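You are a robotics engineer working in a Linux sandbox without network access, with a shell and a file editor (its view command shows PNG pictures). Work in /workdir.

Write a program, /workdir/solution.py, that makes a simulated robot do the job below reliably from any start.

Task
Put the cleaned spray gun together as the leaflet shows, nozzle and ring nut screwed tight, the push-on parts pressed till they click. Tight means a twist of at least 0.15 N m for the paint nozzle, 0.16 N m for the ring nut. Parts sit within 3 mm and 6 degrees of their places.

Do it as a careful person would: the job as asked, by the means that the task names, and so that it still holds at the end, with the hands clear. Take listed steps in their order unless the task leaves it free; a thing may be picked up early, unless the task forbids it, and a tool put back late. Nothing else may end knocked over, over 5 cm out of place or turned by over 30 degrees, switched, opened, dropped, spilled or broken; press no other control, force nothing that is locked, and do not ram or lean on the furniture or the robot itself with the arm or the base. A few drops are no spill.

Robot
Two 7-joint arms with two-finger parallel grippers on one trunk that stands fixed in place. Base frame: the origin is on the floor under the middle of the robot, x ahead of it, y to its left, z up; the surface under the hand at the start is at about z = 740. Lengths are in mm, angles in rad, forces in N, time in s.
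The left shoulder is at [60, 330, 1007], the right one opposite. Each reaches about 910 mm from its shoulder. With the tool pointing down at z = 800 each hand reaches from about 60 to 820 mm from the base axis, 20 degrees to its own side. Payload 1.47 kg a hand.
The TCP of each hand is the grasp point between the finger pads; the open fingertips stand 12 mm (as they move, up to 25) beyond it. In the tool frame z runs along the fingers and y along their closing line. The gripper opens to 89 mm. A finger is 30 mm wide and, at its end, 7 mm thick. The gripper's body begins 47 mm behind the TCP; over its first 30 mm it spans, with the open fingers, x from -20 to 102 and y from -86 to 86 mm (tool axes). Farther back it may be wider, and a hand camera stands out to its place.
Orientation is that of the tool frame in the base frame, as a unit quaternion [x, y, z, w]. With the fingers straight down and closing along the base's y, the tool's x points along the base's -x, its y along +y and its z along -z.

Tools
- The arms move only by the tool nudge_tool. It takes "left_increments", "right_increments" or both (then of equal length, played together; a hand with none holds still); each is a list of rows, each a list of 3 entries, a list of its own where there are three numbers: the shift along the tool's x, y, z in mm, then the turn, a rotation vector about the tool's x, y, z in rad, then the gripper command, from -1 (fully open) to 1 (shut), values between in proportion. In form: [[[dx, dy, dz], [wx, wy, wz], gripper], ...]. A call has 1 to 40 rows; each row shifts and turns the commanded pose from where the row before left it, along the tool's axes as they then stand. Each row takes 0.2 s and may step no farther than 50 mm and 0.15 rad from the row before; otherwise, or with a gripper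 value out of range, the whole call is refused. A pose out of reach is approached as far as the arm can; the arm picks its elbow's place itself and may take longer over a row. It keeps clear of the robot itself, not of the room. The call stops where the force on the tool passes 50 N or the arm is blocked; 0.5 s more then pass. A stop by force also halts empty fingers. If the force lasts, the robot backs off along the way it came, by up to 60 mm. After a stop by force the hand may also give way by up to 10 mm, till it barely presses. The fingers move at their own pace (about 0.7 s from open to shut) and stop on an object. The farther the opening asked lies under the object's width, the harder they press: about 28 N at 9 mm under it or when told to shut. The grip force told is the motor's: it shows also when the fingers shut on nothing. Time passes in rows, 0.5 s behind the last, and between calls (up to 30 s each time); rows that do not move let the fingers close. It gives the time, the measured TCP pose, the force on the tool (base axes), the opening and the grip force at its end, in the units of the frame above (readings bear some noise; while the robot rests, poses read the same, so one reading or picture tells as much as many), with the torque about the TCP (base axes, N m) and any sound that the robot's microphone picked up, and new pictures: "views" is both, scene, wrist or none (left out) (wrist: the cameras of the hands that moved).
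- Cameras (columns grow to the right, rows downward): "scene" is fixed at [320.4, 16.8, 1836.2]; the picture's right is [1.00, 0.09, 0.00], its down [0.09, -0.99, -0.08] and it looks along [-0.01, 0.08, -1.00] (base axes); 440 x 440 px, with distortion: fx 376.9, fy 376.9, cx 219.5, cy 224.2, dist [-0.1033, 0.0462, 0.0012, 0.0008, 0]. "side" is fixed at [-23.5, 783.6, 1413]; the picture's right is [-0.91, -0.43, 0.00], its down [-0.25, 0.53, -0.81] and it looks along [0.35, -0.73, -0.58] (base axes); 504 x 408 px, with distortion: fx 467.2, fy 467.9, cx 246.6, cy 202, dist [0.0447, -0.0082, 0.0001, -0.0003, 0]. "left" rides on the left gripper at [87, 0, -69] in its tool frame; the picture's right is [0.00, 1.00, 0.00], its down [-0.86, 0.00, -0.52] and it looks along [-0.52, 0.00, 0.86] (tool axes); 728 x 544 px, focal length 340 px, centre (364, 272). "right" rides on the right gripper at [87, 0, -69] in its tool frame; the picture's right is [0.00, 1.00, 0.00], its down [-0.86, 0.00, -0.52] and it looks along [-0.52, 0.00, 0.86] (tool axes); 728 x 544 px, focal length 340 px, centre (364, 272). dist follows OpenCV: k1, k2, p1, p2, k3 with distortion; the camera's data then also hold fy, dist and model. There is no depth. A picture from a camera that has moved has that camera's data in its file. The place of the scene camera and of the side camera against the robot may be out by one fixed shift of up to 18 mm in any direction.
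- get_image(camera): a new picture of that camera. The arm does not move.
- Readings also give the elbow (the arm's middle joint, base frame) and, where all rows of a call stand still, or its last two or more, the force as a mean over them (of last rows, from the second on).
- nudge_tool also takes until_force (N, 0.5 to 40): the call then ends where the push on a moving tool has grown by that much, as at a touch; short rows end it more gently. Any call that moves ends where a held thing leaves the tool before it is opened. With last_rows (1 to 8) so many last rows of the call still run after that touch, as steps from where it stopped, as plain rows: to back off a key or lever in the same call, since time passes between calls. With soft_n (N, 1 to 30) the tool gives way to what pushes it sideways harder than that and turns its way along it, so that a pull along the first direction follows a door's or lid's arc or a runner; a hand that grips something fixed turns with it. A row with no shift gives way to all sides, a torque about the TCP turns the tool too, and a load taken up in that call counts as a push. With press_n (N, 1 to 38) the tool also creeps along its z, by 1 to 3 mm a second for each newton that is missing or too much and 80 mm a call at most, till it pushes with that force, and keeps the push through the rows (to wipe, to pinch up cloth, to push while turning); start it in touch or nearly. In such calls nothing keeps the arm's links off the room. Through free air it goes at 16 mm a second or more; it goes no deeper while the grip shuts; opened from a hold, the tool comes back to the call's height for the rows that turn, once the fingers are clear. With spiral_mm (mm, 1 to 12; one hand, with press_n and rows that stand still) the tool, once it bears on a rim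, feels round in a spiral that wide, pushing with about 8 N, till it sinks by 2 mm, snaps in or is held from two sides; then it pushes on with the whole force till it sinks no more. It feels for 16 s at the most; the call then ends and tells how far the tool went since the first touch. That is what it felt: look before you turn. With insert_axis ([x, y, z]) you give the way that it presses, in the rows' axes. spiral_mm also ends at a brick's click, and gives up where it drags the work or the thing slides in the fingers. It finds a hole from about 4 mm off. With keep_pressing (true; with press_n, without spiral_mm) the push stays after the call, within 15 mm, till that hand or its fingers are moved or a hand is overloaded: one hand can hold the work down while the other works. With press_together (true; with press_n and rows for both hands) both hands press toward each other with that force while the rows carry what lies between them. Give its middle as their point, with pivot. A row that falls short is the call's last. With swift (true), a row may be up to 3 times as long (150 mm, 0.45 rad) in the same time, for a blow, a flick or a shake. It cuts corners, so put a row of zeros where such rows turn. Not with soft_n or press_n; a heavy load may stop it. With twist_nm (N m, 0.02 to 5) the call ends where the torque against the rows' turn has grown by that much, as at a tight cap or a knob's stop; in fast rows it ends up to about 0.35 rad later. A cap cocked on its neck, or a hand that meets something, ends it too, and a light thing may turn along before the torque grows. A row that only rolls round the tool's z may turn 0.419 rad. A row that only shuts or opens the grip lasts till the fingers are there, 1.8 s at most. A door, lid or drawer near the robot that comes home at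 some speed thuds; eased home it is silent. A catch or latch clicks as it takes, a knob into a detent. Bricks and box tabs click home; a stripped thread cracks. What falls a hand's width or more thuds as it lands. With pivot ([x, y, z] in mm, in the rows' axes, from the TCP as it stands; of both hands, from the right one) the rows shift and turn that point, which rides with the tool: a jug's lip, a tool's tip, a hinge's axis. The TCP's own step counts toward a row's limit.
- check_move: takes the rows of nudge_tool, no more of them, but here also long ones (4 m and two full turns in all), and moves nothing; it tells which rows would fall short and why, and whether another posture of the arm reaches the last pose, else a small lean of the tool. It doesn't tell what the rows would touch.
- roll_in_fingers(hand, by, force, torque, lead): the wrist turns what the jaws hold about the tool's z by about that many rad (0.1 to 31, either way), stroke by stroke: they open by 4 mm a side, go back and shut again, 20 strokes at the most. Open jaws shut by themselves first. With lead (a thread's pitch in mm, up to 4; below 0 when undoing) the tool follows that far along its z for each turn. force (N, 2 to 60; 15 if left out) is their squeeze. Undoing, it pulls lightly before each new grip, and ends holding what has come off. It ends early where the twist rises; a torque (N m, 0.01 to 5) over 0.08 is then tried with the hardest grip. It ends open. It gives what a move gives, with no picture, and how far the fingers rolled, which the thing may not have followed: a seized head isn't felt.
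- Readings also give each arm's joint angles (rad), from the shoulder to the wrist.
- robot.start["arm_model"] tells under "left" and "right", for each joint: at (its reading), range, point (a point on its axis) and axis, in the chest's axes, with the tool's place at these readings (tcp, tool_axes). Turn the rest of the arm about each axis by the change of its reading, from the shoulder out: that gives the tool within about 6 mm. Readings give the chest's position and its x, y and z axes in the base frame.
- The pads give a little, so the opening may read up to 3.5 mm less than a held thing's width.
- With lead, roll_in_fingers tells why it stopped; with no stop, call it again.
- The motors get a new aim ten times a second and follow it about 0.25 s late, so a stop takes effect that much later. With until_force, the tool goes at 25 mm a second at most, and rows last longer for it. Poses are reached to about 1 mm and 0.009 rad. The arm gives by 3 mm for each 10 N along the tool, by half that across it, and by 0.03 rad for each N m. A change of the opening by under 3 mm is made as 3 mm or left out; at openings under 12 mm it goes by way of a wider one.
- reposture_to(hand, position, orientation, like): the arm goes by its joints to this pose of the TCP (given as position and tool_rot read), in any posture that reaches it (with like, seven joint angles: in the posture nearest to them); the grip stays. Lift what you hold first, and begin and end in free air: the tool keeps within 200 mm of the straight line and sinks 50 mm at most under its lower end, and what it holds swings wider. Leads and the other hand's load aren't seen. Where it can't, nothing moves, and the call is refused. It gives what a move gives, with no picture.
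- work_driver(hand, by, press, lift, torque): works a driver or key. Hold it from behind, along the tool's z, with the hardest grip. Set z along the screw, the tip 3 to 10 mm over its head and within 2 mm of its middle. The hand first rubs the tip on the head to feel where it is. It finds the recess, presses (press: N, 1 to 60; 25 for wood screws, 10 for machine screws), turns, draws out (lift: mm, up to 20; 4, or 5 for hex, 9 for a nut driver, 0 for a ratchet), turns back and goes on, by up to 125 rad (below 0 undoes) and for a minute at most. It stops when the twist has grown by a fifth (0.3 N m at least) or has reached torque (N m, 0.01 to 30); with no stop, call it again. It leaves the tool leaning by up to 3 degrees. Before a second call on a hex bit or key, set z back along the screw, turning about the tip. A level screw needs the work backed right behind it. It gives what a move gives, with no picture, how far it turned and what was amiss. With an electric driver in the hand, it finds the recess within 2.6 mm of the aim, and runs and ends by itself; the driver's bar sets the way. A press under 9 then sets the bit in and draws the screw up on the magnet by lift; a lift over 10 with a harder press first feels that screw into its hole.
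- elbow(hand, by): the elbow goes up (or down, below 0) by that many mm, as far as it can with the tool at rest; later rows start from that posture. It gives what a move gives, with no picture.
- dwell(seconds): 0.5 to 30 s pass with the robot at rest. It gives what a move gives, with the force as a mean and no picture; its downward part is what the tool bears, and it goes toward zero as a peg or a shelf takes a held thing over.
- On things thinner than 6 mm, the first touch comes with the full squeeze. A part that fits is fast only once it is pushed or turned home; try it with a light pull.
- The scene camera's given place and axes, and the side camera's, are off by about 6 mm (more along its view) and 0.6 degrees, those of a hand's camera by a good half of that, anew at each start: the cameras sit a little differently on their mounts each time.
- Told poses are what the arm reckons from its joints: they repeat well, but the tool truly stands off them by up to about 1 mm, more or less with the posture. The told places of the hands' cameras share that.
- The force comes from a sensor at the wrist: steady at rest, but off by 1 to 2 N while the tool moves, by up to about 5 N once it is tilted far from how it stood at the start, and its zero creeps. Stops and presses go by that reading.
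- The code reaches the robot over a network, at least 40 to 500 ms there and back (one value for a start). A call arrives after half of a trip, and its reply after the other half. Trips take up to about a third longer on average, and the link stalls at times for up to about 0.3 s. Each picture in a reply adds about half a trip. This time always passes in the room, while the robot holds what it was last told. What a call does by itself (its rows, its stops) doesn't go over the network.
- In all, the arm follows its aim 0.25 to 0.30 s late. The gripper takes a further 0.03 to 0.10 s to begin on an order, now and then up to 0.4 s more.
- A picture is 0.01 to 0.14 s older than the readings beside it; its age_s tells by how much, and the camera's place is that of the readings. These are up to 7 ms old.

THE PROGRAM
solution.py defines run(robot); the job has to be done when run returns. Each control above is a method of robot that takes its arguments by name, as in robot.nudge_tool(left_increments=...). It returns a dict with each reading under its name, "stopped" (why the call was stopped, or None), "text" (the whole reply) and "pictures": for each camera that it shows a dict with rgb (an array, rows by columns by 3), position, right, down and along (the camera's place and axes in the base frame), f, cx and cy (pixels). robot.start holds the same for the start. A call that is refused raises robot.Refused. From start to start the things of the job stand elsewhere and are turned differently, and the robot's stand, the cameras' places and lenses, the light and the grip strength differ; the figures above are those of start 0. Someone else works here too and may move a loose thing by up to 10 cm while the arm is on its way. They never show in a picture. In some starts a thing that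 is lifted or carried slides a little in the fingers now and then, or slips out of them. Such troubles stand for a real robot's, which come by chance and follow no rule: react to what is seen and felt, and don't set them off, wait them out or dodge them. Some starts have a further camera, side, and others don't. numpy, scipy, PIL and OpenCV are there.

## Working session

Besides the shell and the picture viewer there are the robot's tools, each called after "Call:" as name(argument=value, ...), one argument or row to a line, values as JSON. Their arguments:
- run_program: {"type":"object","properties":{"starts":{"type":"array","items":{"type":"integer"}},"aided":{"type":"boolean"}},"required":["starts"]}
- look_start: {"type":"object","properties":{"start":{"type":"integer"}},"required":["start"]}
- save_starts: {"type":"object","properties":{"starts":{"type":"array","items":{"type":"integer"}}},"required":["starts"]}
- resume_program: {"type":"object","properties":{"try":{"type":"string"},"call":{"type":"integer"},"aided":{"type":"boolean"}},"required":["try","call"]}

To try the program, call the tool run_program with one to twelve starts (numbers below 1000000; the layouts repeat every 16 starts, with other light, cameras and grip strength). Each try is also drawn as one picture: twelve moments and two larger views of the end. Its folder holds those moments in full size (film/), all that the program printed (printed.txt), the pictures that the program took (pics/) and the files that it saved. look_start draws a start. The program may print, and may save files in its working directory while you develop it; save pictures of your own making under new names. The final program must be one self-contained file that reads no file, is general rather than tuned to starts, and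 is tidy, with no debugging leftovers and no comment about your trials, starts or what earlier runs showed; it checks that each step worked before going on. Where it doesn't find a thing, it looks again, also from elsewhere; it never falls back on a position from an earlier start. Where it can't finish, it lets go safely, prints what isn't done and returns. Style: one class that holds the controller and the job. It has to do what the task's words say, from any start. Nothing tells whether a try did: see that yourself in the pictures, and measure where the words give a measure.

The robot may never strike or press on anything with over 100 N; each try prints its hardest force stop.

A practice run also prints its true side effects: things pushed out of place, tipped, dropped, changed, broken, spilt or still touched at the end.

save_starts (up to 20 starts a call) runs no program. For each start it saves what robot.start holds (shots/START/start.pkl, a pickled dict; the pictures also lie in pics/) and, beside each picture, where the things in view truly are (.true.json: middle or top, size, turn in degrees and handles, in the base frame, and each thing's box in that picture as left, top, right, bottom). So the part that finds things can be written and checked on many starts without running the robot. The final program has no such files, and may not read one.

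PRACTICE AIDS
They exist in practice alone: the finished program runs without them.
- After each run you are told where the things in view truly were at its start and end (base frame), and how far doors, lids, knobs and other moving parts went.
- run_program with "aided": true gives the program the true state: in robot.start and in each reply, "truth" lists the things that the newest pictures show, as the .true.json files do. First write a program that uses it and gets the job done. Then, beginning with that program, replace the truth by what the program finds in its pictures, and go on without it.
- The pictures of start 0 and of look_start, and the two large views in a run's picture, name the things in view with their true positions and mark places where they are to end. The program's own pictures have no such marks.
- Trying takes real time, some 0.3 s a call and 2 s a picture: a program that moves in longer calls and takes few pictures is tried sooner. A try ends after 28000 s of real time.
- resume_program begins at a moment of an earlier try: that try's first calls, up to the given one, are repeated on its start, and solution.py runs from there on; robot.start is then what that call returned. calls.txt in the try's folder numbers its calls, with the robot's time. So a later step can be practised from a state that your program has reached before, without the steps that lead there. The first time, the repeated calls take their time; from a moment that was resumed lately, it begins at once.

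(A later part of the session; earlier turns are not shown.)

```bash
cd /workdir && sed -n 560,1100p solution.py
```

```text
    normals = np.stack([along[:, 1], -along[:, 0]], 1) / length[:, None]
    return points, pixels, normals, np.minimum(length, 1) * np.where(contour, 1.0, 0.4)


def agreement(view, pixels, normals, weights):
    """How well the picture's edges run along the given ones, from -1 to 1."""
    wanted = np.stack([normals[:, 0] ** 2 - normals[:, 1] ** 2, 2 * normals[:, 0] * normals[:, 1]], 1)
    return (sample(view["lines"], pixels) * wanted).sum(-1) @ weights / (weights.sum() + 2)


def best_shift(view, pixels, normals, weights, reach):
    """The shift of an outline, in pixels, that suits the picture best, and the agreement there."""
    steps = np.arange(-reach, reach + 1, 1.0 if reach < 12 else 1.5)
    shifts = np.stack(np.meshgrid(steps, steps), -1).reshape(-1, 2)
    scores = agreement(view, pixels + shifts[:, None], normals, weights)
    return shifts[scores.argmax()], scores.max()


def nearest_edges(view, pixels, normals, reach):
    """For each outline pixel, the offset of the picture's edge along its normal and how clear that edge is."""
    offsets = np.arange(-reach - 1, reach + 1.01, 0.25)
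    across = pixels[:, None] + offsets[:, None] * normals[:, None]
    along = normals[:, None, ::-1] * (1, -1)
    colours = sum(sample(view["rgb"], across + k * along) for k in (-1, 0, 1)) / 3
    slope = norm(colours[:, 6:] - colours[:, :-6], axis=2)
    before, here, after, offsets = slope[:, :-2], slope[:, 1:-1], slope[:, 2:], offsets[4:-4]
    merit = ((here > before) & (here >= after)) * np.sqrt(here) * np.exp(-0.5 * (offsets / (0.6 * reach)) ** 2)
    best = np.arange(len(pixels)), merit.argmax(1)
    bend = np.minimum(before[best] - 2 * here[best] + after[best], -1e-6)
    offset = offsets[best[1]] + 0.25 * np.clip(0.5 * (before[best] - after[best]) / bend, -1, 1)
    return offset, np.clip(here[best] / sample(view["floor"], pixels) / 5 - 0.25, 0, 1) * (merit[best] > 0)


def fit(shape, pose, views, leeway, cover=(), reaches=(4, 3, 2, 1.5, 1.5), axes=np.eye(3), expected=None):
    """Move a shape's pose till its edges lie on those in the views.

    leeway: how far, along and about the axes, the pose may plausibly lie from the expected one (mm, rad).
    """
    expected = pose if expected is None else expected
    middle = np.mean([apply(at, bounds(kind, figures).mean(0)) for kind, at, figures in shape[:1]], 0)
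    stiffness = 1 / np.array(leeway, float) ** 2
    for reach in reaches:
        centre = apply(pose, middle)
        rows, misses, weights = [], [], []
        for view in views:
            points, pixels, normals, weight = outline(view, placed(shape, pose), cover)
            if len(points) < 8:
                continue
            offset, clearness = nearest_edges(view, pixels, normals, reach)
            camera = view["pose"][:3, :3]
            depth = project(view, points)[1][:, None]
            pull = (view["f"] * normals @ camera[:, :2].T
                    - np.outer(((pixels - view["centre"]) * normals).sum(1), camera[:, 2])) / depth
            rows.append(np.hstack([pull @ axes, np.cross(points - centre, pull) @ axes]))
            misses.append(offset)
            weights.append(weight * clearness)
        if not rows:
            break
        rows, misses, weights = np.vstack(rows), np.concatenate(misses), np.concatenate(weights)
        gone = np.concatenate([(centre - apply(expected, middle)) @ axes, turn_of(pose @ inv(expected)) @ axes])
        change = np.zeros(6)
        for _ in range(5):
            trust = weights / (1 + ((misses - rows @ change) / (0.3 * reach)) ** 2) / (0.5 + 0.5 * reach)
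            change = np.linalg.solve(rows.T @ (rows * trust[:, None]) + np.diag(stiffness),
                                     rows.T @ (trust * misses) - stiffness * gone)
        pose = frame(centre + axes @ change[:3], axes @ change[3:]) @ shifted(pose, -centre)
    return pose


def support(shape, pose, views, cover=()):
    """The agreement of a placed shape with the views, and how much outline that rests on."""
    total = amount = 0.0
    for view in views:
        _, pixels, normals, weights = outline(view, placed(shape, pose), cover)
        if len(pixels):
            total += agreement(view, pixels, normals, weights) * weights.sum()
            amount += weights.sum()
    return total / max(amount, 1e-9), amount


def slide(shape, pose, view, reach, plane=UP, cover=()):
    """Slide a shape, square to a direction, to where its outline suits the view best."""
    points, pixels, normals, weights = outline(view, placed(shape, pose), cover, 4.0)
    if len(points) < 6:
        return pose, -1.0
    shift, score = best_shift(view, pixels, normals, weights, reach)
    centre, eye = points.mean(0), view["pose"][:3, 3]
    ray = view["pose"][:3, :3] @ np.append((project(view, centre)[0] + shift - view["centre"]) / view["f"], 1)
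    return shifted(pose, eye + ray * ((centre - eye) @ plane) / (ray @ plane) - centre), score


def stand_on_table(shape, guesses, view):
    """The pose on the table, near one of the guesses, that suits a view from above best, and its support."""
    fits = []
    for pose, _ in sorted((slide(shape, guess, view, 30) for guess in guesses), key=lambda item: -item[1])[:4]:
        pose = slide(shape, pose, view, 8)[0]
        pose = fit(shape, pose, [view], (20, 20, 3, 0.01, 0.01, 0.3), reaches=(6, 6, 4, 3, 2))
        fits.append((pose, support(shape, pose, [view])[0]))
    return max(fits, key=lambda item: item[1], default=(None, 0.0))


def sweep(shape, pose, views, reach, cover=()):
    """Slide a shape along the table to where its outline suits all the views best."""
    steps = np.arange(-reach, reach + 0.1, 1.25)
    offsets = np.stack(np.meshgrid(steps, steps, 0), -1).reshape(-1, 3)
    total, amount = np.zeros(len(offsets)), 1e-9
    for view in views:
        points, pixels, normals, weights = outline(view, placed(shape, pose), cover, 4.0)
        if len(points):
            shifts = project(view, points.mean(0) + offsets)[0] - project(view, points.mean(0))[0]
            total += agreement(view, pixels + shifts[:, None], normals, weights) * weights.sum()
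            amount += weights.sum()
    return shifted(pose, offsets[total.argmax()]), total.max() / amount


def onto_level(view, pixels, height):
    """Where the rays through the pixels meet a level plane."""
    rays = np.concatenate([(pixels - view["centre"]) / view["f"], np.ones(np.shape(pixels)[:-1] + (1,))], -1)
    rays, eye = rays @ view["pose"][:3, :3].T, view["pose"][:3, 3]
    return eye + rays * (height - eye[2]) / np.minimum(rays[..., 2:], -1e-3)


def tints(view, grey):
    """The picture as hue, saturation, brightness and contrast, against the table's grey."""
    hue, saturation, brightness = cv2.split(cv2.cvtColor(view["rgb"] / grey, cv2.COLOR_RGB2HSV))
    pale = brightness * (saturation < 0.25)
    detail = cv2.morphologyEx(brightness, cv2.MORPH_TOPHAT, np.ones((15, 15))) * (pale > 0.6)
    contrast = cv2.dilate(np.maximum(detail, pale - 1.1), np.ones((3, 3)))
    return np.dstack([(hue + 60) % 360 - 60, saturation, brightness, contrast])


def tinted(view, tint, pixels):
    """Which of the pixels have a colour."""
    low, high = np.transpose(tint)
    columns, rows = np.clip(np.round(pixels).astype(int), 0, np.array(view["rgb"].shape[1::-1]) - 1).T
    values = view["tints"][rows, columns]
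    return ((values >= low) & (values <= high)).all(1)


def overlap(name, pose, views, cover):
    """How well a part's silhouette coincides with the patch of its colour, from 0 to 1."""
    shape, both, either = placed(COLLAR if name == STRAINER else PARTS[name].shape, pose), 0, 1
    for view in views:
        corners, eye = project(view, apply(pose, skin(name)))[0], view["pose"][:3, 3]
        spans = [np.linspace(low - 8, high + 8, 30) for low, high in zip(corners.min(0), corners.max(0))]
        pixels = np.stack(np.meshgrid(*spans), -1).reshape(-1, 2)
        pixels = pixels[in_sight(view, onto_level(view, pixels, middle_of(name, pose)[2]), cover)]
        behind = onto_level(view, pixels, TABLE_HEIGHT - 5)
        inside, coloured = hidden(shape, behind, eye), tinted(view, TINTS[name], pixels)
        if name == STRAINER and (eye - middle_of(name, pose)) @ pose[:3, 2] > 0:
            inside &= ~hidden(placed(MESH, pose), behind, eye)
        both, either = both + (inside & coloured).sum(), either + (inside | coloured).sum()
    return both / either


def coils(pose, views, cover):
    """How clearly the views show the spring's coils, as a ripple of the brightness along it, from 0 to 1."""
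    axis, ripples = apply(pose, np.arange(3, 33, 1.2)[:, None] * UP), []
    for view in views:
        sight = np.cross(np.cross(pose[:3, 2], view["pose"][:3, 3] - axis.mean(0)), pose[:3, 2])
        crest = axis + 5.5 * sight / norm(sight)
        if in_sight(view, crest, cover).all():
            shade = sample(view["rgb"], project(view, crest)[0]).sum(1)
            ripples.append(np.median(abs(shade[4:] + shade[:-4] - 2 * shade[2:-2])) / (shade.mean() + 30))
    return min(2 * np.mean(ripples or 0), 1)


def colour_share(name, pose, views, cover):
    """How much of a part that is in sight has its colour, from 0 to 1."""
    points, tint = apply(pose, skin(name))[::3], PALE if TINTS[name] is GREY else TINTS[name]
    found = [tinted(view, tint, project(view, points[in_sight(view, points, cover)])[0]) for view in views]
    return sum(map(np.sum, found)) / (sum(map(len, found)) + 1)


def askew(name, seat, views):
    """The poses, tilted over its seat, that put most of a part on its colour."""
    middle = frame(length_of(name) / 2 * UP)
    points, found = skin(name)[::len(skin(name)) // 70], []
    for tilt, slope in product(radians(np.arange(7, 64, 7)), circle(24)):
        pose = seat @ middle @ frame(turn=tilt * np.cross(UP, slope)) @ inv(middle)
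        offsets = [aside * slope + up * UP for aside in (-4, -2, 0, 2, 4, 6) for up in range(2, 32, 2)] @ seat[:3, :3].T
        moved = (apply(pose, points) + offsets[:, None]).reshape(-1, 3)
        hits = sum(tinted(view, TINTS[name], project(view, moved)[0]) for view in views)
        shares = hits.reshape(len(offsets), -1).mean(1)
        found.append((shares.max(), shifted(pose, offsets[shares.argmax()])))
    return [pose for _, pose in sorted(found, key=lambda item: -item[0])[:5]]


def horns_found(pose, views):
    """The air cap's pose, turned about its axis to where the views show its horns."""
    return max(spun(pose, 10)[:18], key=lambda turned_pose: support(PARTS[CAP].shape[1:], turned_pose, views)[0])


def right_way_round(name, pose, last, views):
    """The pose, reversed if the part's dark band is at the other end.

    A part whose ends look alike is taken to be upright, to lie much as it last did, or to have toppled over.
    """
    poses = pose, reversed_pose(name, pose)
    if name in ENDS_ALIKE:
        away = (middle_of(name, pose) - middle_of(name, last)) * (1, 1, 0)
        return poses[int(pose[:3, 2] @ (3 * UP + 2 * last[:3, 2] + away / (norm(away) + 10)) < 0)]
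    if name not in DARK_BAND:
        return pose
    bands = np.array([apply(way, DARK_BAND[name] * UP) for way in poses])
    shade = np.zeros(2)
    for view in views:
        if in_sight(view, bands).all():
            sight = view["pose"][:3, 3] - bands
            sight -= np.outer(sight @ pose[:3, 2], pose[:3, 2])
            facing = bands + sight / norm(sight, axis=1)[:, None] * PARTS[name].width / 2
            shade += sample(view["rgb"], project(view, facing)[0])[:, 1]
    return poses[shade.argmin()]


def teal_spots(view):
    """The places on the table under the two largest patches of the gun's colour."""
    red, green, blue = view["rgb"].transpose(2, 0, 1)
    teal = ((green > 1.4 * red + 8) & (blue > 1.3 * red + 8) & (green > 0.75 * blue)).astype(np.uint8)
    _, _, stats, centres = cv2.connectedComponentsWithStats(cv2.dilate(teal, np.ones((5, 5), np.uint8)))
    largest = 1 + np.argsort(-stats[1:, cv2.CC_STAT_AREA])[:2]
    return onto_level(view, centres[largest], TABLE_HEIGHT + 70) - 70 * UP


def peaks(shares, blur, span, least):
    """Flat indices of the highest peaks in an array that reach a share of the very highest."""
    shares = gaussian_filter(shares, blur, mode="mirror")
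    found = np.flatnonzero((shares == maximum_filter(shares, span)) & (shares > max(0.004, least * shares.max())))
    return found[np.argsort(-shares.ravel()[found])[:8]]


def hand_eye(sightings, gun):
    """The camera's correction and the gun's pose that best explain (told camera, gun as seen) pairs."""
    middle = frame((0, 0, 110))

    def misses(x):
        errors = [inv(gun @ frame(x[6:9], x[9:]) @ middle) @ told @ frame(x[:3], x[3:6]) @ seen @ middle
                  for told, seen in sightings]
        return np.concatenate([np.append(error[:3, 3], 120 * turn_of(error)) for error in errors]
                              + [0.05 * x[:3], 20 * x[3:6]])

    x = least_squares(misses, np.zeros(12), loss="soft_l1", f_scale=0.3, x_scale=([1] * 3 + [0.01] * 3) * 2).x
    found = gun @ frame(x[6:9], x[9:]) @ middle
    return frame(x[:3], x[3:6]), frame(found[:3, 3], turn_of(found) * UP) @ inv(middle)


# ---------------------------------------------------------------- ways for a part to lie and to be held

@lru_cache(None)
def attitudes(name):
    """Poses about its middle in which a part may lie: on either end, propped up, or on its side."""
    ends = [0] if name in ENDS_ALIKE else [0, np.pi]
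    turns = [frame(turn=tilt) @ frame(turn=(end, 0, 0)) for end in ends
             for tilt in ((0, 0, 0), (0.3, 0, 0), (-0.3, 0, 0), (0, 0.3, 0), (0, -0.3, 0))]
    if radius_of(name) > length_of(name):
        turns += [frame(turn=tilt * way) for tilt in (0.7, 1.1) for way in circle(12)]
    step = 7.5 if name == TUBE else 15
    dips = {"paint nozzle": (0, 0.45), "valve stem": (-0.15, 0.2)}.get(name, (0,))
    turns += [frame(turn=yaw * UP) @ frame(turn=(np.pi / 2 + dip, 0, 0))
              for yaw in radians(np.arange(0, 180 * len(ends), step)) for dip in dips]
    return [turn @ frame(-length_of(name) / 2 * UP) for turn in turns]


@lru_cache(None)
def leanings(name):
    """Poses about its middle in which a part may lean on something: with its axis any way."""
    step = 8 if name == TUBE else 15
    tilts = radians(np.arange(step, 91 if name in ENDS_ALIKE else 180, step))
    return [frame(turn=tilt * way) @ frame(-length_of(name) / 2 * UP)
            for tilt in tilts for way in circle(int(360 / step * np.sin(tilt)) + 2)]


@lru_cache(None)
def holds(name, slant):
    """Poses of a part in the tool frame, its axis slanted towards the camera, firmest first.

    Gives the poses, their firmness (1 is full), and whether each serves to set the part down and to put it on.
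    """
    if name == GASKET:    # by its faces, with the camera to either side, or slantwise by its wall
        by_faces = slant in (0, 180)
        pose = (frame(turn=radians(slant) * UP) @ PINCH if by_faces
                else frame((-15, 0, fingertip(8)), (0, -radians(slant), 0)) @ inv(WALL))
        return pose[None], np.ones(1), np.array([[True, by_faces]])
    part = PARTS[name]
    sin, cos = np.sin(radians(slant)), np.cos(radians(slant))
    middle = np.mean(part.zone)
    along = np.linspace(*part.zone, 25) - middle
    length = part.zone[1] - part.zone[0]
    across, depth = [grid.reshape(-1, 1) for grid in np.meshgrid(np.arange(-18.0, 19), np.arange(-12, 16.1, 0.5))]
    inside = np.clip(np.minimum(15 - abs(across + along * sin), depth + along * cos - 0.5), 0, 3) / 3
    firmness = np.minimum(inside.mean(1) * length / min(length, 9), 1)
    offside = abs(((across + along * sin) * inside).sum(1)) / np.maximum(inside.sum(1), 1e-9)
    merit = firmness + 0.1 * inside.mean(1) - 0.002 * offside - 0.0005 * depth[:, 0]
    x, z = np.array([(x, 0) for x in range(-15, 16)] + [(x, z) for x in (-15, 15) for z in range(1, 60)]).T
    heights, sideways = middle + (x - across) * sin + (z - depth) * cos, (x - across) * cos - (z - depth) * sin
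    over = ((heights >= part.ledge[0]) | (abs(sideways) > part.ledge[1])).all(1)
    serves = np.stack([(heights > 1.2).all(1) | (abs(slant) > 60 or name == SEAL), over], 1)
    order = [i for i in np.argsort(-merit) if firmness[i] > 0.2]
    poses = np.tile(frame(turn=(0, -radians(slant), 0)) @ frame((0, 0, middle), (np.pi, 0, 0)), (len(order), 1, 1))
    poses[:, 0, 3] += across[order, 0]
    poses[:, 2, 3] += fingertip(part.width) - depth[order, 0]
    return poses, firmness[order], serves[order]


def firmest_hold(name, pose, slant, floor, direct):
    """Which of the holds is the firmest that keeps the fingers off the floor and, if direct, off the gun."""
    part = PARTS[name]
    poses, _, serves = holds(name, slant)
    allowed = np.flatnonzero(serves[:, int(direct)])
    tips = np.vstack([fingertip_edges(part.width), fingertip_edges(part.width + 10)])
    tools = pose @ inv(poses[allowed])
    while len(allowed):
        gaps = distances(floor, apply(tools[0], tips), 2)
        if gaps.min() > 1.2:
            return allowed[0]
        still = distances(floor, apply(tools[0], tips[gaps.argmin()]) + tools[:, :3, 3] - tools[0, :3, 3], 2) > 1.2
        still[0] = False
        allowed, tools = allowed[still], tools[still]
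    return None


def spun(pose, step=15):
    """The pose turned about its own axis in steps, beginning with its y level."""
    level = np.cross(UP, pose[:3, 2]) if abs(pose[2, 2]) < 0.995 else np.array([0.0, 1.0, 0.0])
    first = np.arctan2(-level @ pose[:3, 0], level @ pose[:3, 1])
    return [pose @ frame(turn=(0, 0, first + spin)) for spin in radians(np.arange(0, 360, step))]


def lean_of(tool):
    return np.degrees(angle_between(tool[:3, 2], -UP))


def overreach(hand, points):
    """How far points lie on the other hand's side."""
    return points[..., 1] * (-1 if hand == "left" else 1)


def crowding(room):
    """The cost of passing this near to things."""
    return max(8 - room, 0) ** 2 / 6 if room > 1 else np.inf


def cheapest(options, true_cost):
    """Yield (cost, option) in order of true cost, which is worked out late and is never under the guessed one."""
    queue = [(guess, index, False, option) for index, (guess, option) in enumerate(options)]
    heapq.heapify(queue)
    while queue:
        cost, index, known, option = heapq.heappop(queue)
        if known:
            yield cost, option
            continue
        extra, option = true_cost(option)
        if extra < np.inf:
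            heapq.heappush(queue, (cost + extra, index, True, option))


class Hold(NamedTuple):
    """A part in the fingers; poses are in the tool frame."""
    name: str
    pose: np.ndarray
    seen: np.ndarray    # as a picture alone gives it, less surely along the line of sight
    score: float        # how well that picture agreed


class Setback(Exception):
    """A step didn't work out."""


class Assembler:
    """Drives both arms and puts the spray gun together."""

    def __init__(self, robot):
        self.robot = robot
        self.reading = dict(robot.start)
        self.arm_model = robot.start["arm_model"]
        self.bias = {hand: np.zeros(3) for hand in HANDS}
        self.aim = {hand: self.tool(hand) for hand in HANDS}
        self.opening = {hand: OPEN for hand in HANDS}
        self.camera = {hand: MOUNT for hand in HANDS}
        self.correction = {hand: np.eye(4) for hand in HANDS}
        self.offset = {hand: np.zeros(3) for hand in HANDS}
        self.grey = {hand: np.float32([128, 128, 128]) for hand in HANDS}
        self.parked = set()
        self.hand = "left"      # the hand at work
        self.hold = None
        self.tries = 0          # how often the part may yet be offered to the gun in this hold
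        self.clicked = self.laid_down = False
        self.gun = None
        self.leaflet = []
        self.loose = {}         # poses of the parts on the bench
        self.strayed = {}       # where the missing ones were last known
        self.sought = set()     # those of them that the last search didn't find
        self.doubted = []       # the parts that have seemed moved of late
        self.misses = []        # and the places at which the fingers have missed them
        self.failed = []        # hands and their poses that haven't worked for this part
        self.vain_searches = 0
        self.fitted = {}        # poses of the parts on the gun
        self.done = []

    # ------------------------------------------------------------ readings

    def call(self, name, **arguments):
        """Call a control of the robot, keep its readings and listen for a click."""
        try:
            reply = getattr(self.robot, name)(**arguments)
        except self.robot.Refused as refusal:
            raise Setback(f"{name} was refused: {refusal}") from refusal
        self.reading.update(reply)
        self.clicked |= any(sound in str(reply.get("heard")) for sound in ("snap", "click"))
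        return reply

    def tool(self, hand):
        turn = Rotation.from_quat(self.reading[hand + "_tool_rot"]).as_rotvec()
        return frame(self.reading[hand + "_position"] + self.bias[hand], turn)

    def width(self, hand):
        return self.reading[hand + "_grip_width"]

    def force(self, hand):
        return np.array(self.reading[hand + "_contact_force"])

    def look(self, hand):
        """A view from the hand's camera, whose pose also gives the best reading of the tool's."""
        picture = self.call("get_image", camera=hand)["pictures"][hand]
        view = make_view(picture, self.offset[hand], self.camera[hand], self.correction[hand], self.width(hand))
        view["tints"] = tints(view, self.grey[hand])
        self.aim[hand] = view["tool"]
        self.bias[hand] = view["tool"][:3, 3] - self.reading[hand + "_position"]
        return view

    # ------------------------------------------------------------ motion

    def wrist(self, hand, tool):
        """Where the wrist is, from the shoulder."""
        return apply(tool, (0, 0, -247)) - self.arm_model[hand]["point"][0] - self.reading["chest position"]

    def bearing(self, hand, tool):
        x, y, _ = self.wrist(hand, tool)
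        return np.arctan2(y, x)

    def grip_command(self, hand):
        return float(np.clip(1 - 2 * self.opening[hand] / OPEN, -1, 1))

    def path(self, hand, waypoints, step, turn_step):
        """Poses through the waypoints, turning the way round that keeps the wrist off its stop."""
        wrist = np.sign(self.arm_model[hand]["axis"][6][2]) * self.reading[hand + "_joint angles"][6]
        poses = [self.aim[hand]]
        for goal in waypoints:
            start = poses[-1]
            (lean0, azimuth0), (lean1, azimuth1) = lean_and_azimuth(start), lean_and_azimuth(goal)
            swept = wrap(self.bearing(hand, goal) - self.bearing(hand, start))
            turn = wrap(azimuth1 - azimuth0)
            if abs(turn) > 0.3:
                turn = wrap(wrist + turn - swept) - wrist + swept
            wrist += turn - swept
            shift = goal[:3, 3] - start[:3, 3]
            count = int(np.ceil(max(norm(shift) / step, (abs(turn) + norm(lean1 - lean0)) / turn_step, 0.5)))
            poses += [frame(start[:3, 3] + t * shift, lean0 + t * (lean1 - lean0))
                      @ pointing_down((0, 0, 0), azimuth0 + t * turn) for t in np.arange(1, count + 1) / count]
            if count > 2 and goal is not waypoints[-1]:
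                poses.append(goal)
        return poses

    def rows(self, hand, poses):
        changes = [inv(a) @ b for a, b in zip(poses, poses[1:])]
        return [[change[:3, 3].tolist(), turn_of(change).tolist(), self.grip_command(hand)] for change in changes]

    def reachable(self, hand, waypoints):
        rows = self.rows(hand, self.path(hand, waypoints, 150.0, 0.5))
        try:
            return "every row is in reach" in self.robot.check_move(**{hand + "_increments": rows})["text"]
        except self.robot.Refused:
            return False

    def move(self, hand, waypoints, step=45.0, **options):
        """Go through the waypoints; tells whether the hand got to the last."""
        self.parked.discard(hand)
        for _ in range(3):
            rows = self.rows(hand, self.path(hand, waypoints, step, 0.14))
            for first in range(0, len(rows), 40):
                reply = self.call("nudge_tool", **{hand + "_increments": rows[first:first + 40]}, **options)
                if reply["stopped"]:
                    break
            if self.hold or "left the tool" not in str(reply["stopped"]):
                break
            self.aim[hand] = self.tool(hand)
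        goal, tool = waypoints[-1], self.tool(hand)
        miss = inv(goal) @ tool
        arrived = not reply["stopped"] and norm(miss[:3, 3]) < 6 and norm(turn_of(miss)) < 0.04
        self.aim[hand] = goal if arrived else tool
        return arrived

    def shift(self, hand, by):
        """One step of the commanded pose, which the hand needn't follow; tells whether it ran to its end."""
        poses = self.aim[hand], shifted(self.aim[hand], by)
        stopped = self.call("nudge_tool", **{hand + "_increments": self.rows(hand, poses)})["stopped"]
        self.aim[hand] = self.tool(hand) if stopped else poses[1]
        return not stopped or not self.hold and "left the tool" in stopped

    def grip(self, hand, width):
        self.opening[hand] = width
        self.call("nudge_tool", **{hand + "_increments": self.rows(hand, [np.eye(4)] * 2)})
        return self.width(hand)

    def reposture(self, hand, position, lean=0.0):
        """Go to a pose high over the table; by the joints if there is a way, for a raised elbow and a free wrist."""
        goal = pointing_down(position, 0.0, lean)
        sense = np.sign(self.arm_model[hand]["axis"][0][2])
        like = [sense * self.bearing(hand, goal), -0.7, 0.0, 2.4, 0.0, 1.2, 0.0]
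        for _ in range(2):
            with suppress(Setback):
                self.call("reposture_to", hand=hand, position=list(map(float, position)), like=like,
                          orientation=Rotation.from_matrix(goal[:3, :3]).as_quat().tolist())
                break
            self.move(hand, [goal])
        self.aim[hand] = self.tool(hand)
        self.parked.discard(hand)

    def park(self, hand):
        if hand not in self.parked:
            self.move(hand, [raised(self.aim[hand], 1070)])
            self.reposture(hand, (380, 420 if hand == "left" else -400, 1090))
            self.parked.add(hand)

    # ------------------------------------------------------------ the gun

    def find_gun(self, view):
        guesses = [frame(spot, yaw * UP) @ frame((0, y, 0)) for spot in teal_spots(view)
                   for yaw in radians([0, -15, 15, -30, 30]) for y in (-50, 0, 50)]
        return stand_on_table(GUN + GUN_REST, guesses, view)

    def find_leaflet(self, view):
        """Find the leaflet that stands behind the gun, to keep clear of it."""
        guesses = [self.gun @ frame((x, y, 0), yaw * UP) for x in (120, 180, 240) for y in range(-150, 101, 50)
                   for yaw in radians(np.arange(-24, 25, 4))]
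        pose, score = stand_on_table(LEAFLET, guesses, view)
        self.leaflet = placed(LEAFLET_ROOM, pose) if score > 0.3 else []

    def calibrate(self, hand):
        """Look at the gun from round about, to learn where it stands and how the camera sits on its mount."""
        sightings, forward = [], []
```

```bash
cd /workdir && sed -n 1100,1660p solution.py
```

```text
        sightings, forward = [], []
        ahead = self.bearing(hand, pointing_down(self.gun[:3, 3], 0))
        goals = [pointing_down(self.gun[:3, 3] + (0, y, 215), 0, LOOKING) for y in (-110, 110)]
        goals += [pointing_down(self.gun[:3, 3] + 195 * UP, ahead + azimuth, lean) @ frame((40 * lean, 0, 0)) for
                  azimuth, lean in radians([(0, 0), (60, 25), (120, 0), (120, 25), (-60, 25), (-120, 0), (-120, 25)])]
        for goal in goals:
            self.move(hand, [goal])
            view = self.look(hand)
            forward.append(self.bias[hand][2] / view["told"][2, 2])
            pose = slide(GUN, self.gun, view, 24, cover=placed(GUN_REST, self.gun))[0]
            pose = fit(GUN, pose, [view], (10, 10, 10, 0.03, 0.03, 0.03), placed(GUN_REST, pose),
                       (6, 4, 3, 2, 1.5, 1.5))
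            if support(GUN, pose, [view], placed(GUN_REST, pose))[0] > 0.35:
                sightings.append((view["told"], inv(view["pose"]) @ pose))
        if len(sightings) < 4:
            raise Setback("the gun isn't seen clearly")
        self.camera[hand] = MOUNT @ frame(np.median(forward) * UP)
        self.correction[hand], gun = hand_eye(sightings, self.gun)
        return gun

    # ------------------------------------------------------------ finding the parts

    def cover(self, without=None):
        """What may hide a part."""
        shape = placed(GUN + GUN_REST[1:] + HOLDERS, self.gun)
        for name, pose in {**self.loose, **self.fitted}.items():
            if name != without:
                shape += placed(PARTS[name].shape, pose)
        return shape

    def in_holder(self, name, pose):
        if name not in IN_HOLDER:
            return False
        home = self.gun @ IN_HOLDER[name]
        return norm(middle_of(name, home) - middle_of(name, pose)) < 8 and abs(pose[:3, 2] @ home[:3, 2]) > 0.97

    def over_its_seat(self, name, pose):
        x, y, height = apply(inv(self.gun @ PARTS[name].seat), middle_of(name, pose))
        return np.hypot(x, y) < 15 and height > -5

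    def lies_free(self, name):
        return not self.in_holder(name, self.loose[name]) and not self.over_its_seat(name, self.loose[name])

    def ground(self):
        """What parts rest on, packed; the gun's base is drawn in a little, as they also lie against its sides."""
        return packed(placed(TABLE + MATS + HOLDERS + [block((-43, -148, 0), (43, 98, 15))], self.gun))

    def resting_poses(self, name, pose):
        """Yield poses near one in which a part may rest, each with the tilt that it leaves open."""
        middle, axis, floor = middle_of(name, pose), pose[:3, 2], self.ground()

        def set_along(direction):
            return frame(middle, swing(axis, direction * np.sign(axis @ direction))) @ shifted(pose, -middle)

        if self.in_holder(name, pose):
            home = self.gun @ IN_HOLDER[name]
            level = shifted(set_along(home[:3, 2]), (middle_of(name, home) - middle) * UP)
            yield level, 0.03 if name == GASKET else 0.005
            return
        for way, tilt in [(set_along(UP), 0.001)] * int(abs(axis[2]) > 0.8) + [(pose, 0.1)]:
            resting = lowered(name, way, floor)
            if abs(resting[2, 3] - way[2, 3]) < 7:
                yield resting, tilt
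                if tilt < 0.1 and overhang(name, resting, floor)[0] > -3:
                    yield tipped(name, resting, floor), 0.04

    def locate(self, name, pose, views):
        """The pose of a part that lies about as given, and the views' support for it, less if it couldn't rest so."""
        shape, cover, floor = PARTS[name].shape, self.cover(name), self.ground()
        if name == CAP:
            pose = horns_found(pose, views)
        pose = fit(shape, pose, views, (4, 4, 1, 0.1, 0.1, 0.15), cover, (4, 3, 2))
        found, props = [], packed(self.obstacles(name))
        for resting, tilt in self.resting_poses(name, pose):
            resting = fit(shape, resting, views, (4, 4, 0.1, tilt, tilt, 0.1), cover, (3, 2, 1.5))
            doubt = 0.03 * (tilt == 0.1 and abs(resting[2, 2]) > 0.8)
            if not rests(name, resting, floor) and not self.in_holder(name, resting):
                doubt += 0.05 if distances(props, apply(resting, skin(name)), 3).min() < 2.5 else 0.12
            found.append((resting, support(shape, resting, views, cover)[0] - doubt))
        if not found:
            pose = fit(shape, pose, views, (4, 4, 4, 0.15, 0.15, 0.15), cover)
            found.append((pose, support(shape, pose, views, cover)[0] - 0.1))
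        return max(found, key=lambda item: item[1])

    def spots(self, names, views):
        """For each part, the places on the bench at which the views agree best on its colour."""
        grid = np.stack(np.meshgrid(np.arange(-228, 350, 3.0), np.arange(-398, 560, 3.0), 16), -1)[:, :, 0]
        points = apply(self.gun, grid.reshape(-1, 3))
        cover = hull(self.cover(), 2) + placed(SCREWS + NEIGHBOURS, self.gun) + self.leaflet
        votes, voters = np.zeros((len(names), len(points))), np.full(len(points), 0.3)
        for view in views:
            weights = 1 - norm(points[:, :2] - view["pose"][:2, 3], axis=1) / 330
            near = np.flatnonzero(weights > 0)
            pixels = project(view, points[near])[0]
            seen = in_sight(view, onto_level(view, pixels, self.gun[2, 3] + 2), cover, 20)
            near, pixels = near[seen], pixels[seen]
            voters[near] += weights[near]
            votes[:, near] += weights[near] * [tinted(view, TINTS[name], pixels) for name in names]
        found = {}
        for name, shares in zip(names, votes / voters):
            size = radius_of(name) + max(radius_of(name), length_of(name) / 2)
            least = 0.02 if TINTS[name] is GREY else 0.1
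            found[name] = points[peaks(shares.reshape(grid.shape[:2]) ** 2, size / 9, 11, least)]
        return found

    def perches(self, name, views):
        """The places on the gun at which the views agree best on a part's colour."""
        grid = np.stack(np.meshgrid(np.arange(-80, 60, 4.0), np.arange(-190, 100, 4.0), np.arange(24, 190, 4.0)), -1)
        points = apply(self.gun, grid.reshape(-1, 3))
        gaps = distances(packed(self.obstacles(name)), points, 40)
        near = np.flatnonzero((gaps > 3) & (gaps < 40))
        votes, voters = np.zeros(len(points)), np.ones(len(points))
        for view in views:
            seen = near[in_sight(view, points[near], self.cover(name))]
            voters[seen] += 1
            votes[seen] += tinted(view, TINTS[name], project(view, points[seen])[0])
        return points[peaks((votes / voters).reshape(grid.shape[:3]) ** 4, 1.5, 7, 0.1)]

    def guesses(self, name, spot, ways):
        """The poses of a part that lies in some ways about a spot; by the gun's base, both on it and beside it."""
        floors = [self.ground()]
        if distances(packed(placed(GUN_REST[:1], self.gun)), spot[None], 25)[0] < 25:
            floors.append(packed(placed(TABLE + MATS, self.gun)))
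        return [lowered(name, shifted(attitude, spot - apply(attitude, skin(name))[:, 2].min() * UP), floor)
                for floor in floors for attitude in ways]

    def recognise(self, name, guesses, views):
        """How well the nearest views show a part near one of the guesses, in outline and colour, and its pose."""
        shape, middle = PARTS[name].shape, middle_of(name, guesses[0])
        cover = [solid for solid in self.cover(name) if distances(packed([solid]), middle[None], 110)[0] < 110]
        around = middle + surface([block((-12, -12, 12), (12, 12, 13))], 12)
        views = sorted(views, key=lambda view: norm(view["pose"][:2, 3] - middle[:2])
                       + 300 * (1 - in_sight(view, around, cover, 30).mean()))[:3]
        reach = 10 + max(length_of(name), 2 * radius_of(name)) / 8
        swept = [sweep(shape[:1], guess, views, reach, cover) for guess in guesses]
        others = packed(self.obstacles(name, *WIDE_RINGS)[len(hull(GUN[:4])):])
        table = packed(placed(TABLE, self.gun))
        last = self.gun @ PARTS[name].seat if self.strayed[name] is None else self.strayed[name]
        found = [(0.0, guesses[0])]
        best = sorted(swept, key=lambda item: -item[1])[:20]
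        best[3:] = sorted(best[3:], key=lambda item: -item[1] - overlap(name, item[0], views, cover) / 2)
        for guess, _ in best[:5] + swept[:1] * (len(swept) > 5):
            pose, score = self.locate(name, guess, views)
            pose = right_way_round(name, pose, last, views)
            points = apply(pose, skin(name))
            seen, share = sum(in_sight(view, points, cover).mean() for view in views), overlap(name, pose, views, cover)
            borne = distances(table, middle_of(name, pose)[None] * (1, 1, 0) + (TABLE_HEIGHT - 20) * UP, 1)[0] < 0
            free = distances(others, points, 1).min() > -3
            score += 0.25 * coils(pose, views, cover) if name == SPRING else 0
            if borne and free and seen > 0.5 and (share > 0.1 or TINTS[name] is GREY):
                found.append((score + share / 2 + 0.04 * (pose[2, 2] > 0.8), pose))
        return max(found, key=lambda item: item[0])

    def overlook(self, hand, point):
        """A view of the bench from high over a point, or as near to that as the arm and the leaflet allow."""
        x, y, _ = self.gun[:3, 3]
        eye = np.clip(point[0], 322, x + 190), np.clip(point[1], y - 330, y + 400), TABLE_HEIGHT + 320
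        tool = pointing_down((0, 0, 0), 0, np.interp(eye[0], (322, 400), (0, LOOKING)))
        with suppress(Setback):
            self.travel(hand, shifted(tool, eye - (tool @ MOUNT)[:3, 3]))
        if self.opening[hand] < OPEN:
            self.grip(hand, OPEN)
        view = self.look(hand)
        table = apply(self.gun, list(product(range(-220, 150, 12), range(-390, 440, 12), [0])))
        table = table[in_sight(view, table, placed(GUN + GUN_REST + MATS, self.gun))]
        if len(table) > 20:
            self.grey[hand] = np.median(sample(view["rgb"], project(view, table)[0]), axis=0)
            view["tints"] = tints(view, self.grey[hand])
        return view

    def miss(self, name, pose):
        """Note that a part isn't where it was thought to be."""
        self.loose.pop(name, None)
        self.strayed[name] = pose
        self.misses.append((name, middle_of(name, pose)))
        self.failed.append((self.hand, self.tool(self.hand)))

    def times_missed(self, name, pose):
        return sum(other == name and norm(place - middle_of(name, pose)) < 12 for other, place in self.misses)

    def moved_parts(self, view, point):
        """The loose parts round a point that a view doesn't show in their places; they now count as missing."""
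        moved = []
        for name, pose in self.loose.items():
            near = norm(middle_of(name, pose) - point) < 200
            if near and self.doubted.count(name) < 2:
                cover = self.cover(name)
                if in_sight(view, apply(pose, skin(name)), cover, 30).mean() > 0.6:
                    score = slide(PARTS[name].shape, pose, view, 4, cover=cover)[1]
                    moved += [name] * int(score < (0.15 if name == SPRING else 0.26))
        self.strayed.update({name: self.loose.pop(name) for name in moved})
        self.doubted += moved
        return moved

    def watch(self, view, point):
        """Break off if a part round a point has been moved."""
        if self.moved_parts(view, point):
            raise Setback("something has been moved")

    def identify(self, views):
        """Find missing parts in some views; parts of one colour share out the places so that they suit best."""
        def candidate(name, guesses):
            score, pose = self.recognise(name, guesses, views)
            return score - 0.08 * self.times_missed(name, pose), name, pose

        def candidates(name, spots):
            found = [item for item in unmoved if item[1] == name]
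            found += [candidate(name, self.guesses(name, spot, attitudes(name))) for spot in spots]
            if self.strayed[name] is not None and all(score < 0.85 for score, _, _ in found):
                props = packed(self.obstacles(name) + placed(HOLDERS + GUN_REST[:1], self.gun))
                near = distances(props, spots, 99) < np.hypot(radius_of(name), length_of(name) / 2) + 5
                found += [candidate(name, self.guesses(name, spot, leanings(name))) for spot in spots[near][:3]]
            return found

        def merit(choice):
            places = [middle_of(name, pose) for _, name, pose in choice if pose is not None]
            return sum(score for score, _, _ in choice) - sum(norm(a - b) < 20 for a, b in combinations(places, 2))

        def accept(choice):
            for _, name, pose in sorted(choice, key=lambda item: item[0]):
                if pose is not None:
                    self.loose[name] = pose
                    self.strayed.pop(name, None)

        unmoved = [candidate(name, [pose]) for name, pose in self.strayed.items()
                   if pose is not None and not self.over_its_seat(name, pose)]
        unmoved += [candidate(name, [self.gun @ pose]) for name, pose in IN_HOLDER.items() if name in self.strayed]
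        accept([item for item in unmoved if item[0] > 0.8])
        for grey in (False, True):
            names = [name for name in self.strayed if (TINTS[name] is GREY) == grey]
            spots = self.spots(names, views) if names else {}
            for tint in dict.fromkeys(TINTS[name] for name in names):
                options = [[(0.45, name, None)] + candidates(name, spots[name])
                           for name in names if TINTS[name] == tint]
                accept(max(product(*options), key=merit))

    def lookouts(self):
        """Yield lists of points to look down from: round the last known places, then over the whole bench."""
        if all(pose is not None for pose in self.strayed.values()):
            yield [middle_of(name, pose) + offset for name, pose in self.strayed.items()
                   for offset in ((80, 0, 0), (-50, 80, 0), (-50, -80, 0))]
        yield apply(self.gun, list(product((120, -110), (400, 250, 100, -80, -250), [0])))
        yield apply(self.gun, list(product((190, 10, -170), (330, 170, 10, -160, -330), [0])))

    def search(self):
        """Look for the missing parts, ever more widely, and for those that they may have knocked aside."""
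        for points in self.lookouts():
            if not self.strayed:
                break
            views, lost = [], [name for name, pose in self.strayed.items() if pose is not None]
            for point in sorted(points, key=lambda point: point[1], reverse=self.hand == "left"):
                hand = "left" if point[1] > 120 else "right" if point[1] < -120 else self.hand
                views.append(self.overlook(hand, point))
                self.moved_parts(views[-1], point)
            self.identify(views)
            knocked = {other for name in lost if name in self.loose for other in self.neighbours(name)} - set(lost)
< truncated lines 257-313 >
        heights = 40 - distances(packed(self.floor()), around, 45).reshape(len(spots), -1)
        room = distances(packed(self.obstacles(name) + placed(HOLDERS, self.gun)), spots + 20 * UP, 90)
        way = (0.03 * norm(spots - self.gun[:3, 3], axis=1) + 0.3 * np.maximum(overreach(hand, spots) - 120, 0)
               + 0.3 * np.maximum(370 - spots[:, 0], 0))
        best = (room - 50 * np.ptp(heights, axis=1) - way).argmax()
        return spots[best] + heights[best].max() * UP

    def layings(self, hand, name, held, spot):
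        """Yield (cost, tool pose) for setting a held part down at a spot, as near to its seat's bearing as may be."""
        part = PARTS[name]
        radius, length = radius_of(name), length_of(name)
        poses = [frame(spot + radius * UP, (0, 0, yaw)) @ frame(turn=(np.pi / 2, 0, 0)) @ frame(-length / 2 * UP)
                 for yaw in radians(np.arange(0, 360, 45))] if name != SEAL else []
        poses += [frame(spot)] if name not in (GASKET, TUBE) else []
        solids, floor = packed(self.obstacles(name) + placed(HOLDERS, self.gun)), packed(self.floor())
        seat_axis, options = (self.gun @ part.seat)[:3, 2], []
        for pose in poses:
            guess = (14 if self.laid_down else 2) * angle_between(pose[:3, 2], seat_axis)
            if seat_axis[2] - pose[2, 2] > 0.5:    # it will have to be taken slantwise, from its top end
                again = pointing_down(spot + 10 * UP, np.arctan2(-pose[1, 2], -pose[0, 2]), 0.8)
                guess += min(crowding(clearance(solids, [backed(again, 25), backed(again, 70)], part.width + 10)), 6)
            tools = [turned_pose @ inv(held) for turned_pose in spun(pose)]
            options += [(guess + self.awkwardness(hand, tool), tool) for tool in tools if tool[2, 2] < -0.45]

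        def cost(tool):
            fall = max(spot[2] - apply(tool, fingertip_edges(part.width))[:, 2].min() - 0.5, 0)
            tool = shifted(tool, fall * UP)    # the fingers may reach the bench a little before a small part does
            if fall > 9 or clearance(floor, [shifted(tool, UP)], part.width + 6) < 0:
                return np.inf, None
            return fall + crowding(clearance(solids, [tool, backed(tool, RETREAT)], part.width + 10)), tool

        return cheapest(options, cost)

    def lift(self, name, tool, pose, solids):
        """The cost and the shifts of the freest way to lift a part: off its seat, or up and back along the tool."""
        if self.over_its_seat(name, pose):
            seat = self.gun @ PARTS[name].seat
            return 0, [max(PARTS[name].lead + 6 - (inv(seat) @ pose)[2, 3], 3) * seat[:3, 2]]
        load, ways = apply(pose, skin(name))[::5], []
        for rise in (12, 3, 25):
            shifts = [rise * UP - back * tool[:3, 2] for back in (0, 10, 20, 35, 55)]
            gap = distances(solids, (load + np.array(shifts)[:, None]).reshape(-1, 3), 2).min()
            room = clearance(solids, [shifted(tool, by) for by in shifts[1:]], PARTS[name].width)
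            room = min(room, max(6 + 2 * gap, 1.5))
            ways.append((crowding(room), len(ways), shifts[::4]))
            if room > 7:
                break
        return min(ways)[::2]

    def grasps(self, name, direct):
        """Yield (cost, (hand, grasp, hold, goal)) for a loose part, best first; goal: on the gun if direct."""
        part, pose = PARTS[name], self.loose[name]
        shape = self.obstacles(name) + ([] if self.in_holder(name, pose) else placed(HOLDERS, self.gun))
        solids, floor, everything = packed(shape), packed(self.floor()), packed(shape + self.floor())
        middle = middle_of(name, pose)[None]
        spots = {} if direct else {hand: self.free_spot(hand, name) for hand in HANDS}

        @lru_cache(None)
        def onward(hand, held):
            held = np.reshape(held, (4, 4))
            goals = self.seatings(hand, name, held) if direct else self.layings(hand, name, held, spots[hand])
            return next(goals, (np.inf, None))

        def cost(option):
            hand, slant, turned_pose = option
            index = firmest_hold(name, turned_pose, slant, everything, direct)
            if index is None:
                return np.inf, None
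            held, firmness = holds(name, slant)[0][index], holds(name, slant)[1][index]
            tool = turned_pose @ inv(held)
            hover = backed(tool, HOVER)
            way = [backed(tool, by) for by in (0, 20, 40)] + [shifted(hover, up * UP) for up in (0, 40, 80, 140)]
            extra = crowding(clearance(solids, way, part.width + 10))
            if extra == np.inf or clearance(floor, [backed(tool, 4)], part.width + 10) < 1:
                return np.inf, None
            extra += self.lift(name, tool, turned_pose, everything)[0]
            extra += 8 * (1 - firmness) + 3 * hidden(shape, middle, (hover @ MOUNT)[:3, 3])[0]
            extra += 30 * ((tool @ MOUNT)[2, 3] < middle[0, 2] + 20)
            held = inv(tool) @ pose if name == CAP else held
            further, goal = onward(hand, tuple(held.flat))
            return extra + further, (hand, tool, held, goal)

        options = []
        for slant in (0, 180, 30, 38) if name == GASKET else range(-90, 91, 15) if direct else range(-180, 180, 15):
            for turned_pose in spun(pose):
                tool = turned_pose @ inv(holds(name, slant)[0][0])
                if lean_of(tool) < 62:
                    options += [(self.awkwardness(hand, tool), (hand, slant, turned_pose)) for hand in HANDS]
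        return cheapest(options, cost)

    def plan_pick(self, name, aside=False):
        """The hand, its pose and its hold for taking a part, and whether that hold is to put it on the gun; or None."""
        limits = (40, 55, 60) if self.laid_down or name == SEAL else (16, 30, 60)
        for direct, limit in [(False, 55)] if aside else zip((True, False, True), limits):
            for cost, (hand, tool, held, goal) in islice(self.grasps(name, direct), 25):
                if cost > limit:
                    break
                self.take_over(hand)
                hover = backed(tool, HOVER)
                way = [raised(hover, HIGH), hover, tool, raised(tool, HIGH), raised(goal, HIGH), goal]
                if self.reachable(hand, way + [backed(goal, RETREAT + 15)]):
                    return hand, tool, held, direct
        cost, hand, tool = self.any_grip(name)
        return (hand, tool, inv(tool) @ self.loose[name], False) if cost < 50 else None

    def handiest(self, hands, name, tools, width):
        """The cost, hand and pose of the best of some (cost, tool pose) pairs that is in reach."""
        solids, floor = packed(self.obstacles(name)), packed(self.floor())
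        options = []
        for cost, tool in tools:
            cost += min(crowding(clearance(solids, [shifted(tool, 3 * UP)], width)), 99)
            cost += 99 * (clearance(floor, [shifted(tool, UP)], width) < 0)
            options += [(cost + self.awkwardness(hand, tool), hand, tool) for hand in hands]
        options.sort(key=lambda option: option[0])
        for cost, hand, tool in options[:12]:
            self.take_over(hand)
            if cost > 50 or self.reachable(hand, [raised(tool, HIGH), tool]):
                return cost, hand, tool
        return min(options, key=lambda option: option[0], default=(np.inf, None, None))

    def from_above(self, hands, name, point, width, azimuths=radians(np.arange(0, 360, 15)), leans=((0, 0, 0),)):
        """The cost, hand and pose of the handiest tool whose fingers are lowest at a point."""
        tools = []
        for azimuth, lean in product(azimuths, leans):
            tool = frame(turn=lean) @ pointing_down((0, 0, 0), azimuth)
            tips = apply(tool, fingertip_edges(width))
            tools.append((0, shifted(tool, point - tips[tips[:, 2] < tips[:, 2].min() + 1].mean(0))))
        return self.handiest(hands, name, tools, width)

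    def any_grip(self, name):
        """The cost, hand and pose for carrying a part into the open: from above if it stands, else by its ends."""
        pose, floor, width = self.loose[name], packed(self.floor()), length_of(name) + 10
        if abs(pose[2, 2]) > 0.98 and name not in (SEAL, GASKET):
            point = apply(pose, np.mean(PARTS[name].zone) * UP) - 3 * UP
            return self.from_above(HANDS, name, point, PARTS[name].width + 10)
        if abs(pose[2, 2]) > 0.3 or width > OPEN:
            return np.inf, None, None
        along = np.arctan2(pose[1, 2], pose[0, 2])
        tips = np.vstack([fingertip_edges(length_of(name)), fingertip_edges(width)])
        places = np.array(list(product(range(-22, 23), [0], range(-8, 5))))
        outside = norm(np.maximum(np.stack([abs(places[:, 0]) - 11, 4 - places[:, 2]]), 0), axis=0)
        order = [i for i in np.argsort(outside) if outside[i] < radius_of(name) + 1]
        tools = []
        for side, lean in product((-1, 1), radians(np.arange(-60, 61, 10))):
            turn = frame(middle_of(name, pose), along * UP) @ frame(turn=(lean, 0, 0))
            tool = backed(turn @ pointing_down((0, 0, 0), side * np.pi / 2), fingertip(length_of(name)))
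            clear = (i for i in order if distances(floor, apply(tool, tips + places[i]), 2).min() > 1.2)
            tools += [(2 * outside[i], tool @ frame(places[i])) for i in islice(clear, 1)]
        return self.handiest(HANDS, name, tools, width)

    def way_out(self, name, tool):
        """The level shift that drags a part farthest from what hems it in, or None."""
        points = apply(self.loose[name], skin(name))
        middle, floor = points.mean(0), packed(self.floor())
        steps = [(kind, at, figures) for kind, at, figures in self.floor()
                 if apply(at, bounds(kind, figures)[1])[2] > points[:, 2].min() + 3]
        solids = packed(self.obstacles(name) + steps)
        ways = []
        for by in 45 * circle(16):
            gaps = [distances(solids, points + share * by, 20).min() for share in np.linspace(0, 1, 6)]
            if (min(gaps) > min(gaps[0], 2) - 0.2 and distances(floor, middle[None] + 2 * by, 50)[0] < 50
                    and clearance(solids, [shifted(tool, by / 2), shifted(tool, by)], 0) > 2):
                ways.append((gaps[-1] + distances(solids, middle[None] + by + 90 * UP, 150)[0] / 2, len(ways), by))
        return max(ways, default=[None])[-1]

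    def plan_drag(self, name):
        """The hand, its pose on the crest of a part or on its most open side, and the shift to drag it by; or None."""
        points = apply(self.loose[name], skin(name))
        room = distances(packed(self.obstacles(name)), points, 90)
        for side in (room >= room.min(), room > room.max() - 8):
            crest = side & (points[:, 2] > points[side, 2].max() - 1)
            top = (points[crest].mean(0) + points[crest][room[crest].argmax()]) / 2
            cost, hand, tool = self.from_above(HANDS, name, top, 0, leans=np.vstack([0 * UP, 0.45 * circle(8)]))
            by = self.way_out(name, tool) if cost < 50 else None
            if by is not None:
                return hand, tool, by
        return None

    def neighbours(self, name):
        """The loose parts that may be in the way of fingers that reach for a part, nearest first."""
        own = packed(placed(PARTS[name].shape, self.loose[name]))
        gaps = {other: distances(own, apply(pose, skin(other)), 40).min() for other, pose in self.loose.items()
                if other not in (name, SEAL) and self.lies_free(other)}
        return sorted((other for other in gaps if gaps[other] < 40), key=gaps.get)

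    def route(self, hand, goal):
        """Waypoints to a goal, by the lowest height at which the hand and its load clear everything."""
        start, hold = self.aim[hand], self.hold
        solids = packed(self.obstacles() + self.floor())
        load = apply(hold.pose, surface(PARTS[hold.name].shape, 6)) if hold else np.zeros((1, 3))

        def room(tool):
            return clearance(solids, [tool], self.width(hand), distances(solids, apply(tool, load), 15).min())

        needed = min(room(start), room(goal)) - 1
        for height in TABLE_HEIGHT + np.arange(135, 340, 25):
            waypoints = [raised(start, height), raised(goal, height), goal]
            if all(room(tool) >= needed for tool in self.path(hand, waypoints, 25, 0.2)):
                break
        return waypoints

    def take_over(self, hand):
        """Give the work to a hand, unwound if its wrist has bent over, and get the other out of its way."""
        self.park(HANDS[hand == "left"])
        if self.reading[hand + "_joint angles"][5] < 0 and not self.hold:
            self.park(hand)
        self.hand = hand

    def go(self, hand, waypoints, **options):
        """Move through free air; an empty hand that falls short is sent to its parking place, to set out afresh."""
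        if not self.move(hand, waypoints, 40, **options):
            self.failed.append((hand, waypoints[-1]))
            if not self.reading["stopped"] and not self.hold:
                self.move(hand, [backed(self.aim[hand], 30)], 15)
                self.park(hand)
            raise Setback("the hand didn't get there")

    def travel(self, hand, goal):
        """Go to a pose by a clear route; where the arm falls short, it sets out afresh from its parking place."""
        self.take_over(hand)
        if not self.move(hand, self.route(hand, goal), 40):
            if self.reading["stopped"]:
                raise Setback("the hand was stopped on its way")
            self.park(hand)
            self.go(hand, self.route(hand, goal))

    # ------------------------------------------------------------ taking and holding

    def approach(self, hand, name, tool, width):
        """Come up to a grasp, looking at the part on the way; gives the grasp as the part really lies."""
        pose = planned = self.loose[name]
        views = [self.overlook(hand, middle_of(name, pose))]
        self.watch(views[0], pose[:3, 3])
        self.grip(hand, width)
        for back in (HOVER, 25):
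            if back == HOVER:
                self.go(hand, self.route(hand, backed(tool, back)))
            else:
                self.go(hand, [backed(tool, back)], until_force=8)
            views.append(self.look(hand))
            self.watch(views[-1], pose[:3, 3])
            cover = self.cover(name)
            starts = pose, sweep(PARTS[name].shape, pose, views, 7.5, cover)[0]
            found = [self.locate(name, start, views) for start in starts]
            if name not in ENDS_ALIKE and name not in DARK_BAND:
                other_way, score = self.locate(name, reversed_pose(name, found[1][0]), views)
                found.append((other_way, score - 0.02))
            self.loose[name] = max(found, key=lambda item: item[1] + overlap(name, item[0], views, cover) / 2)[0]
```

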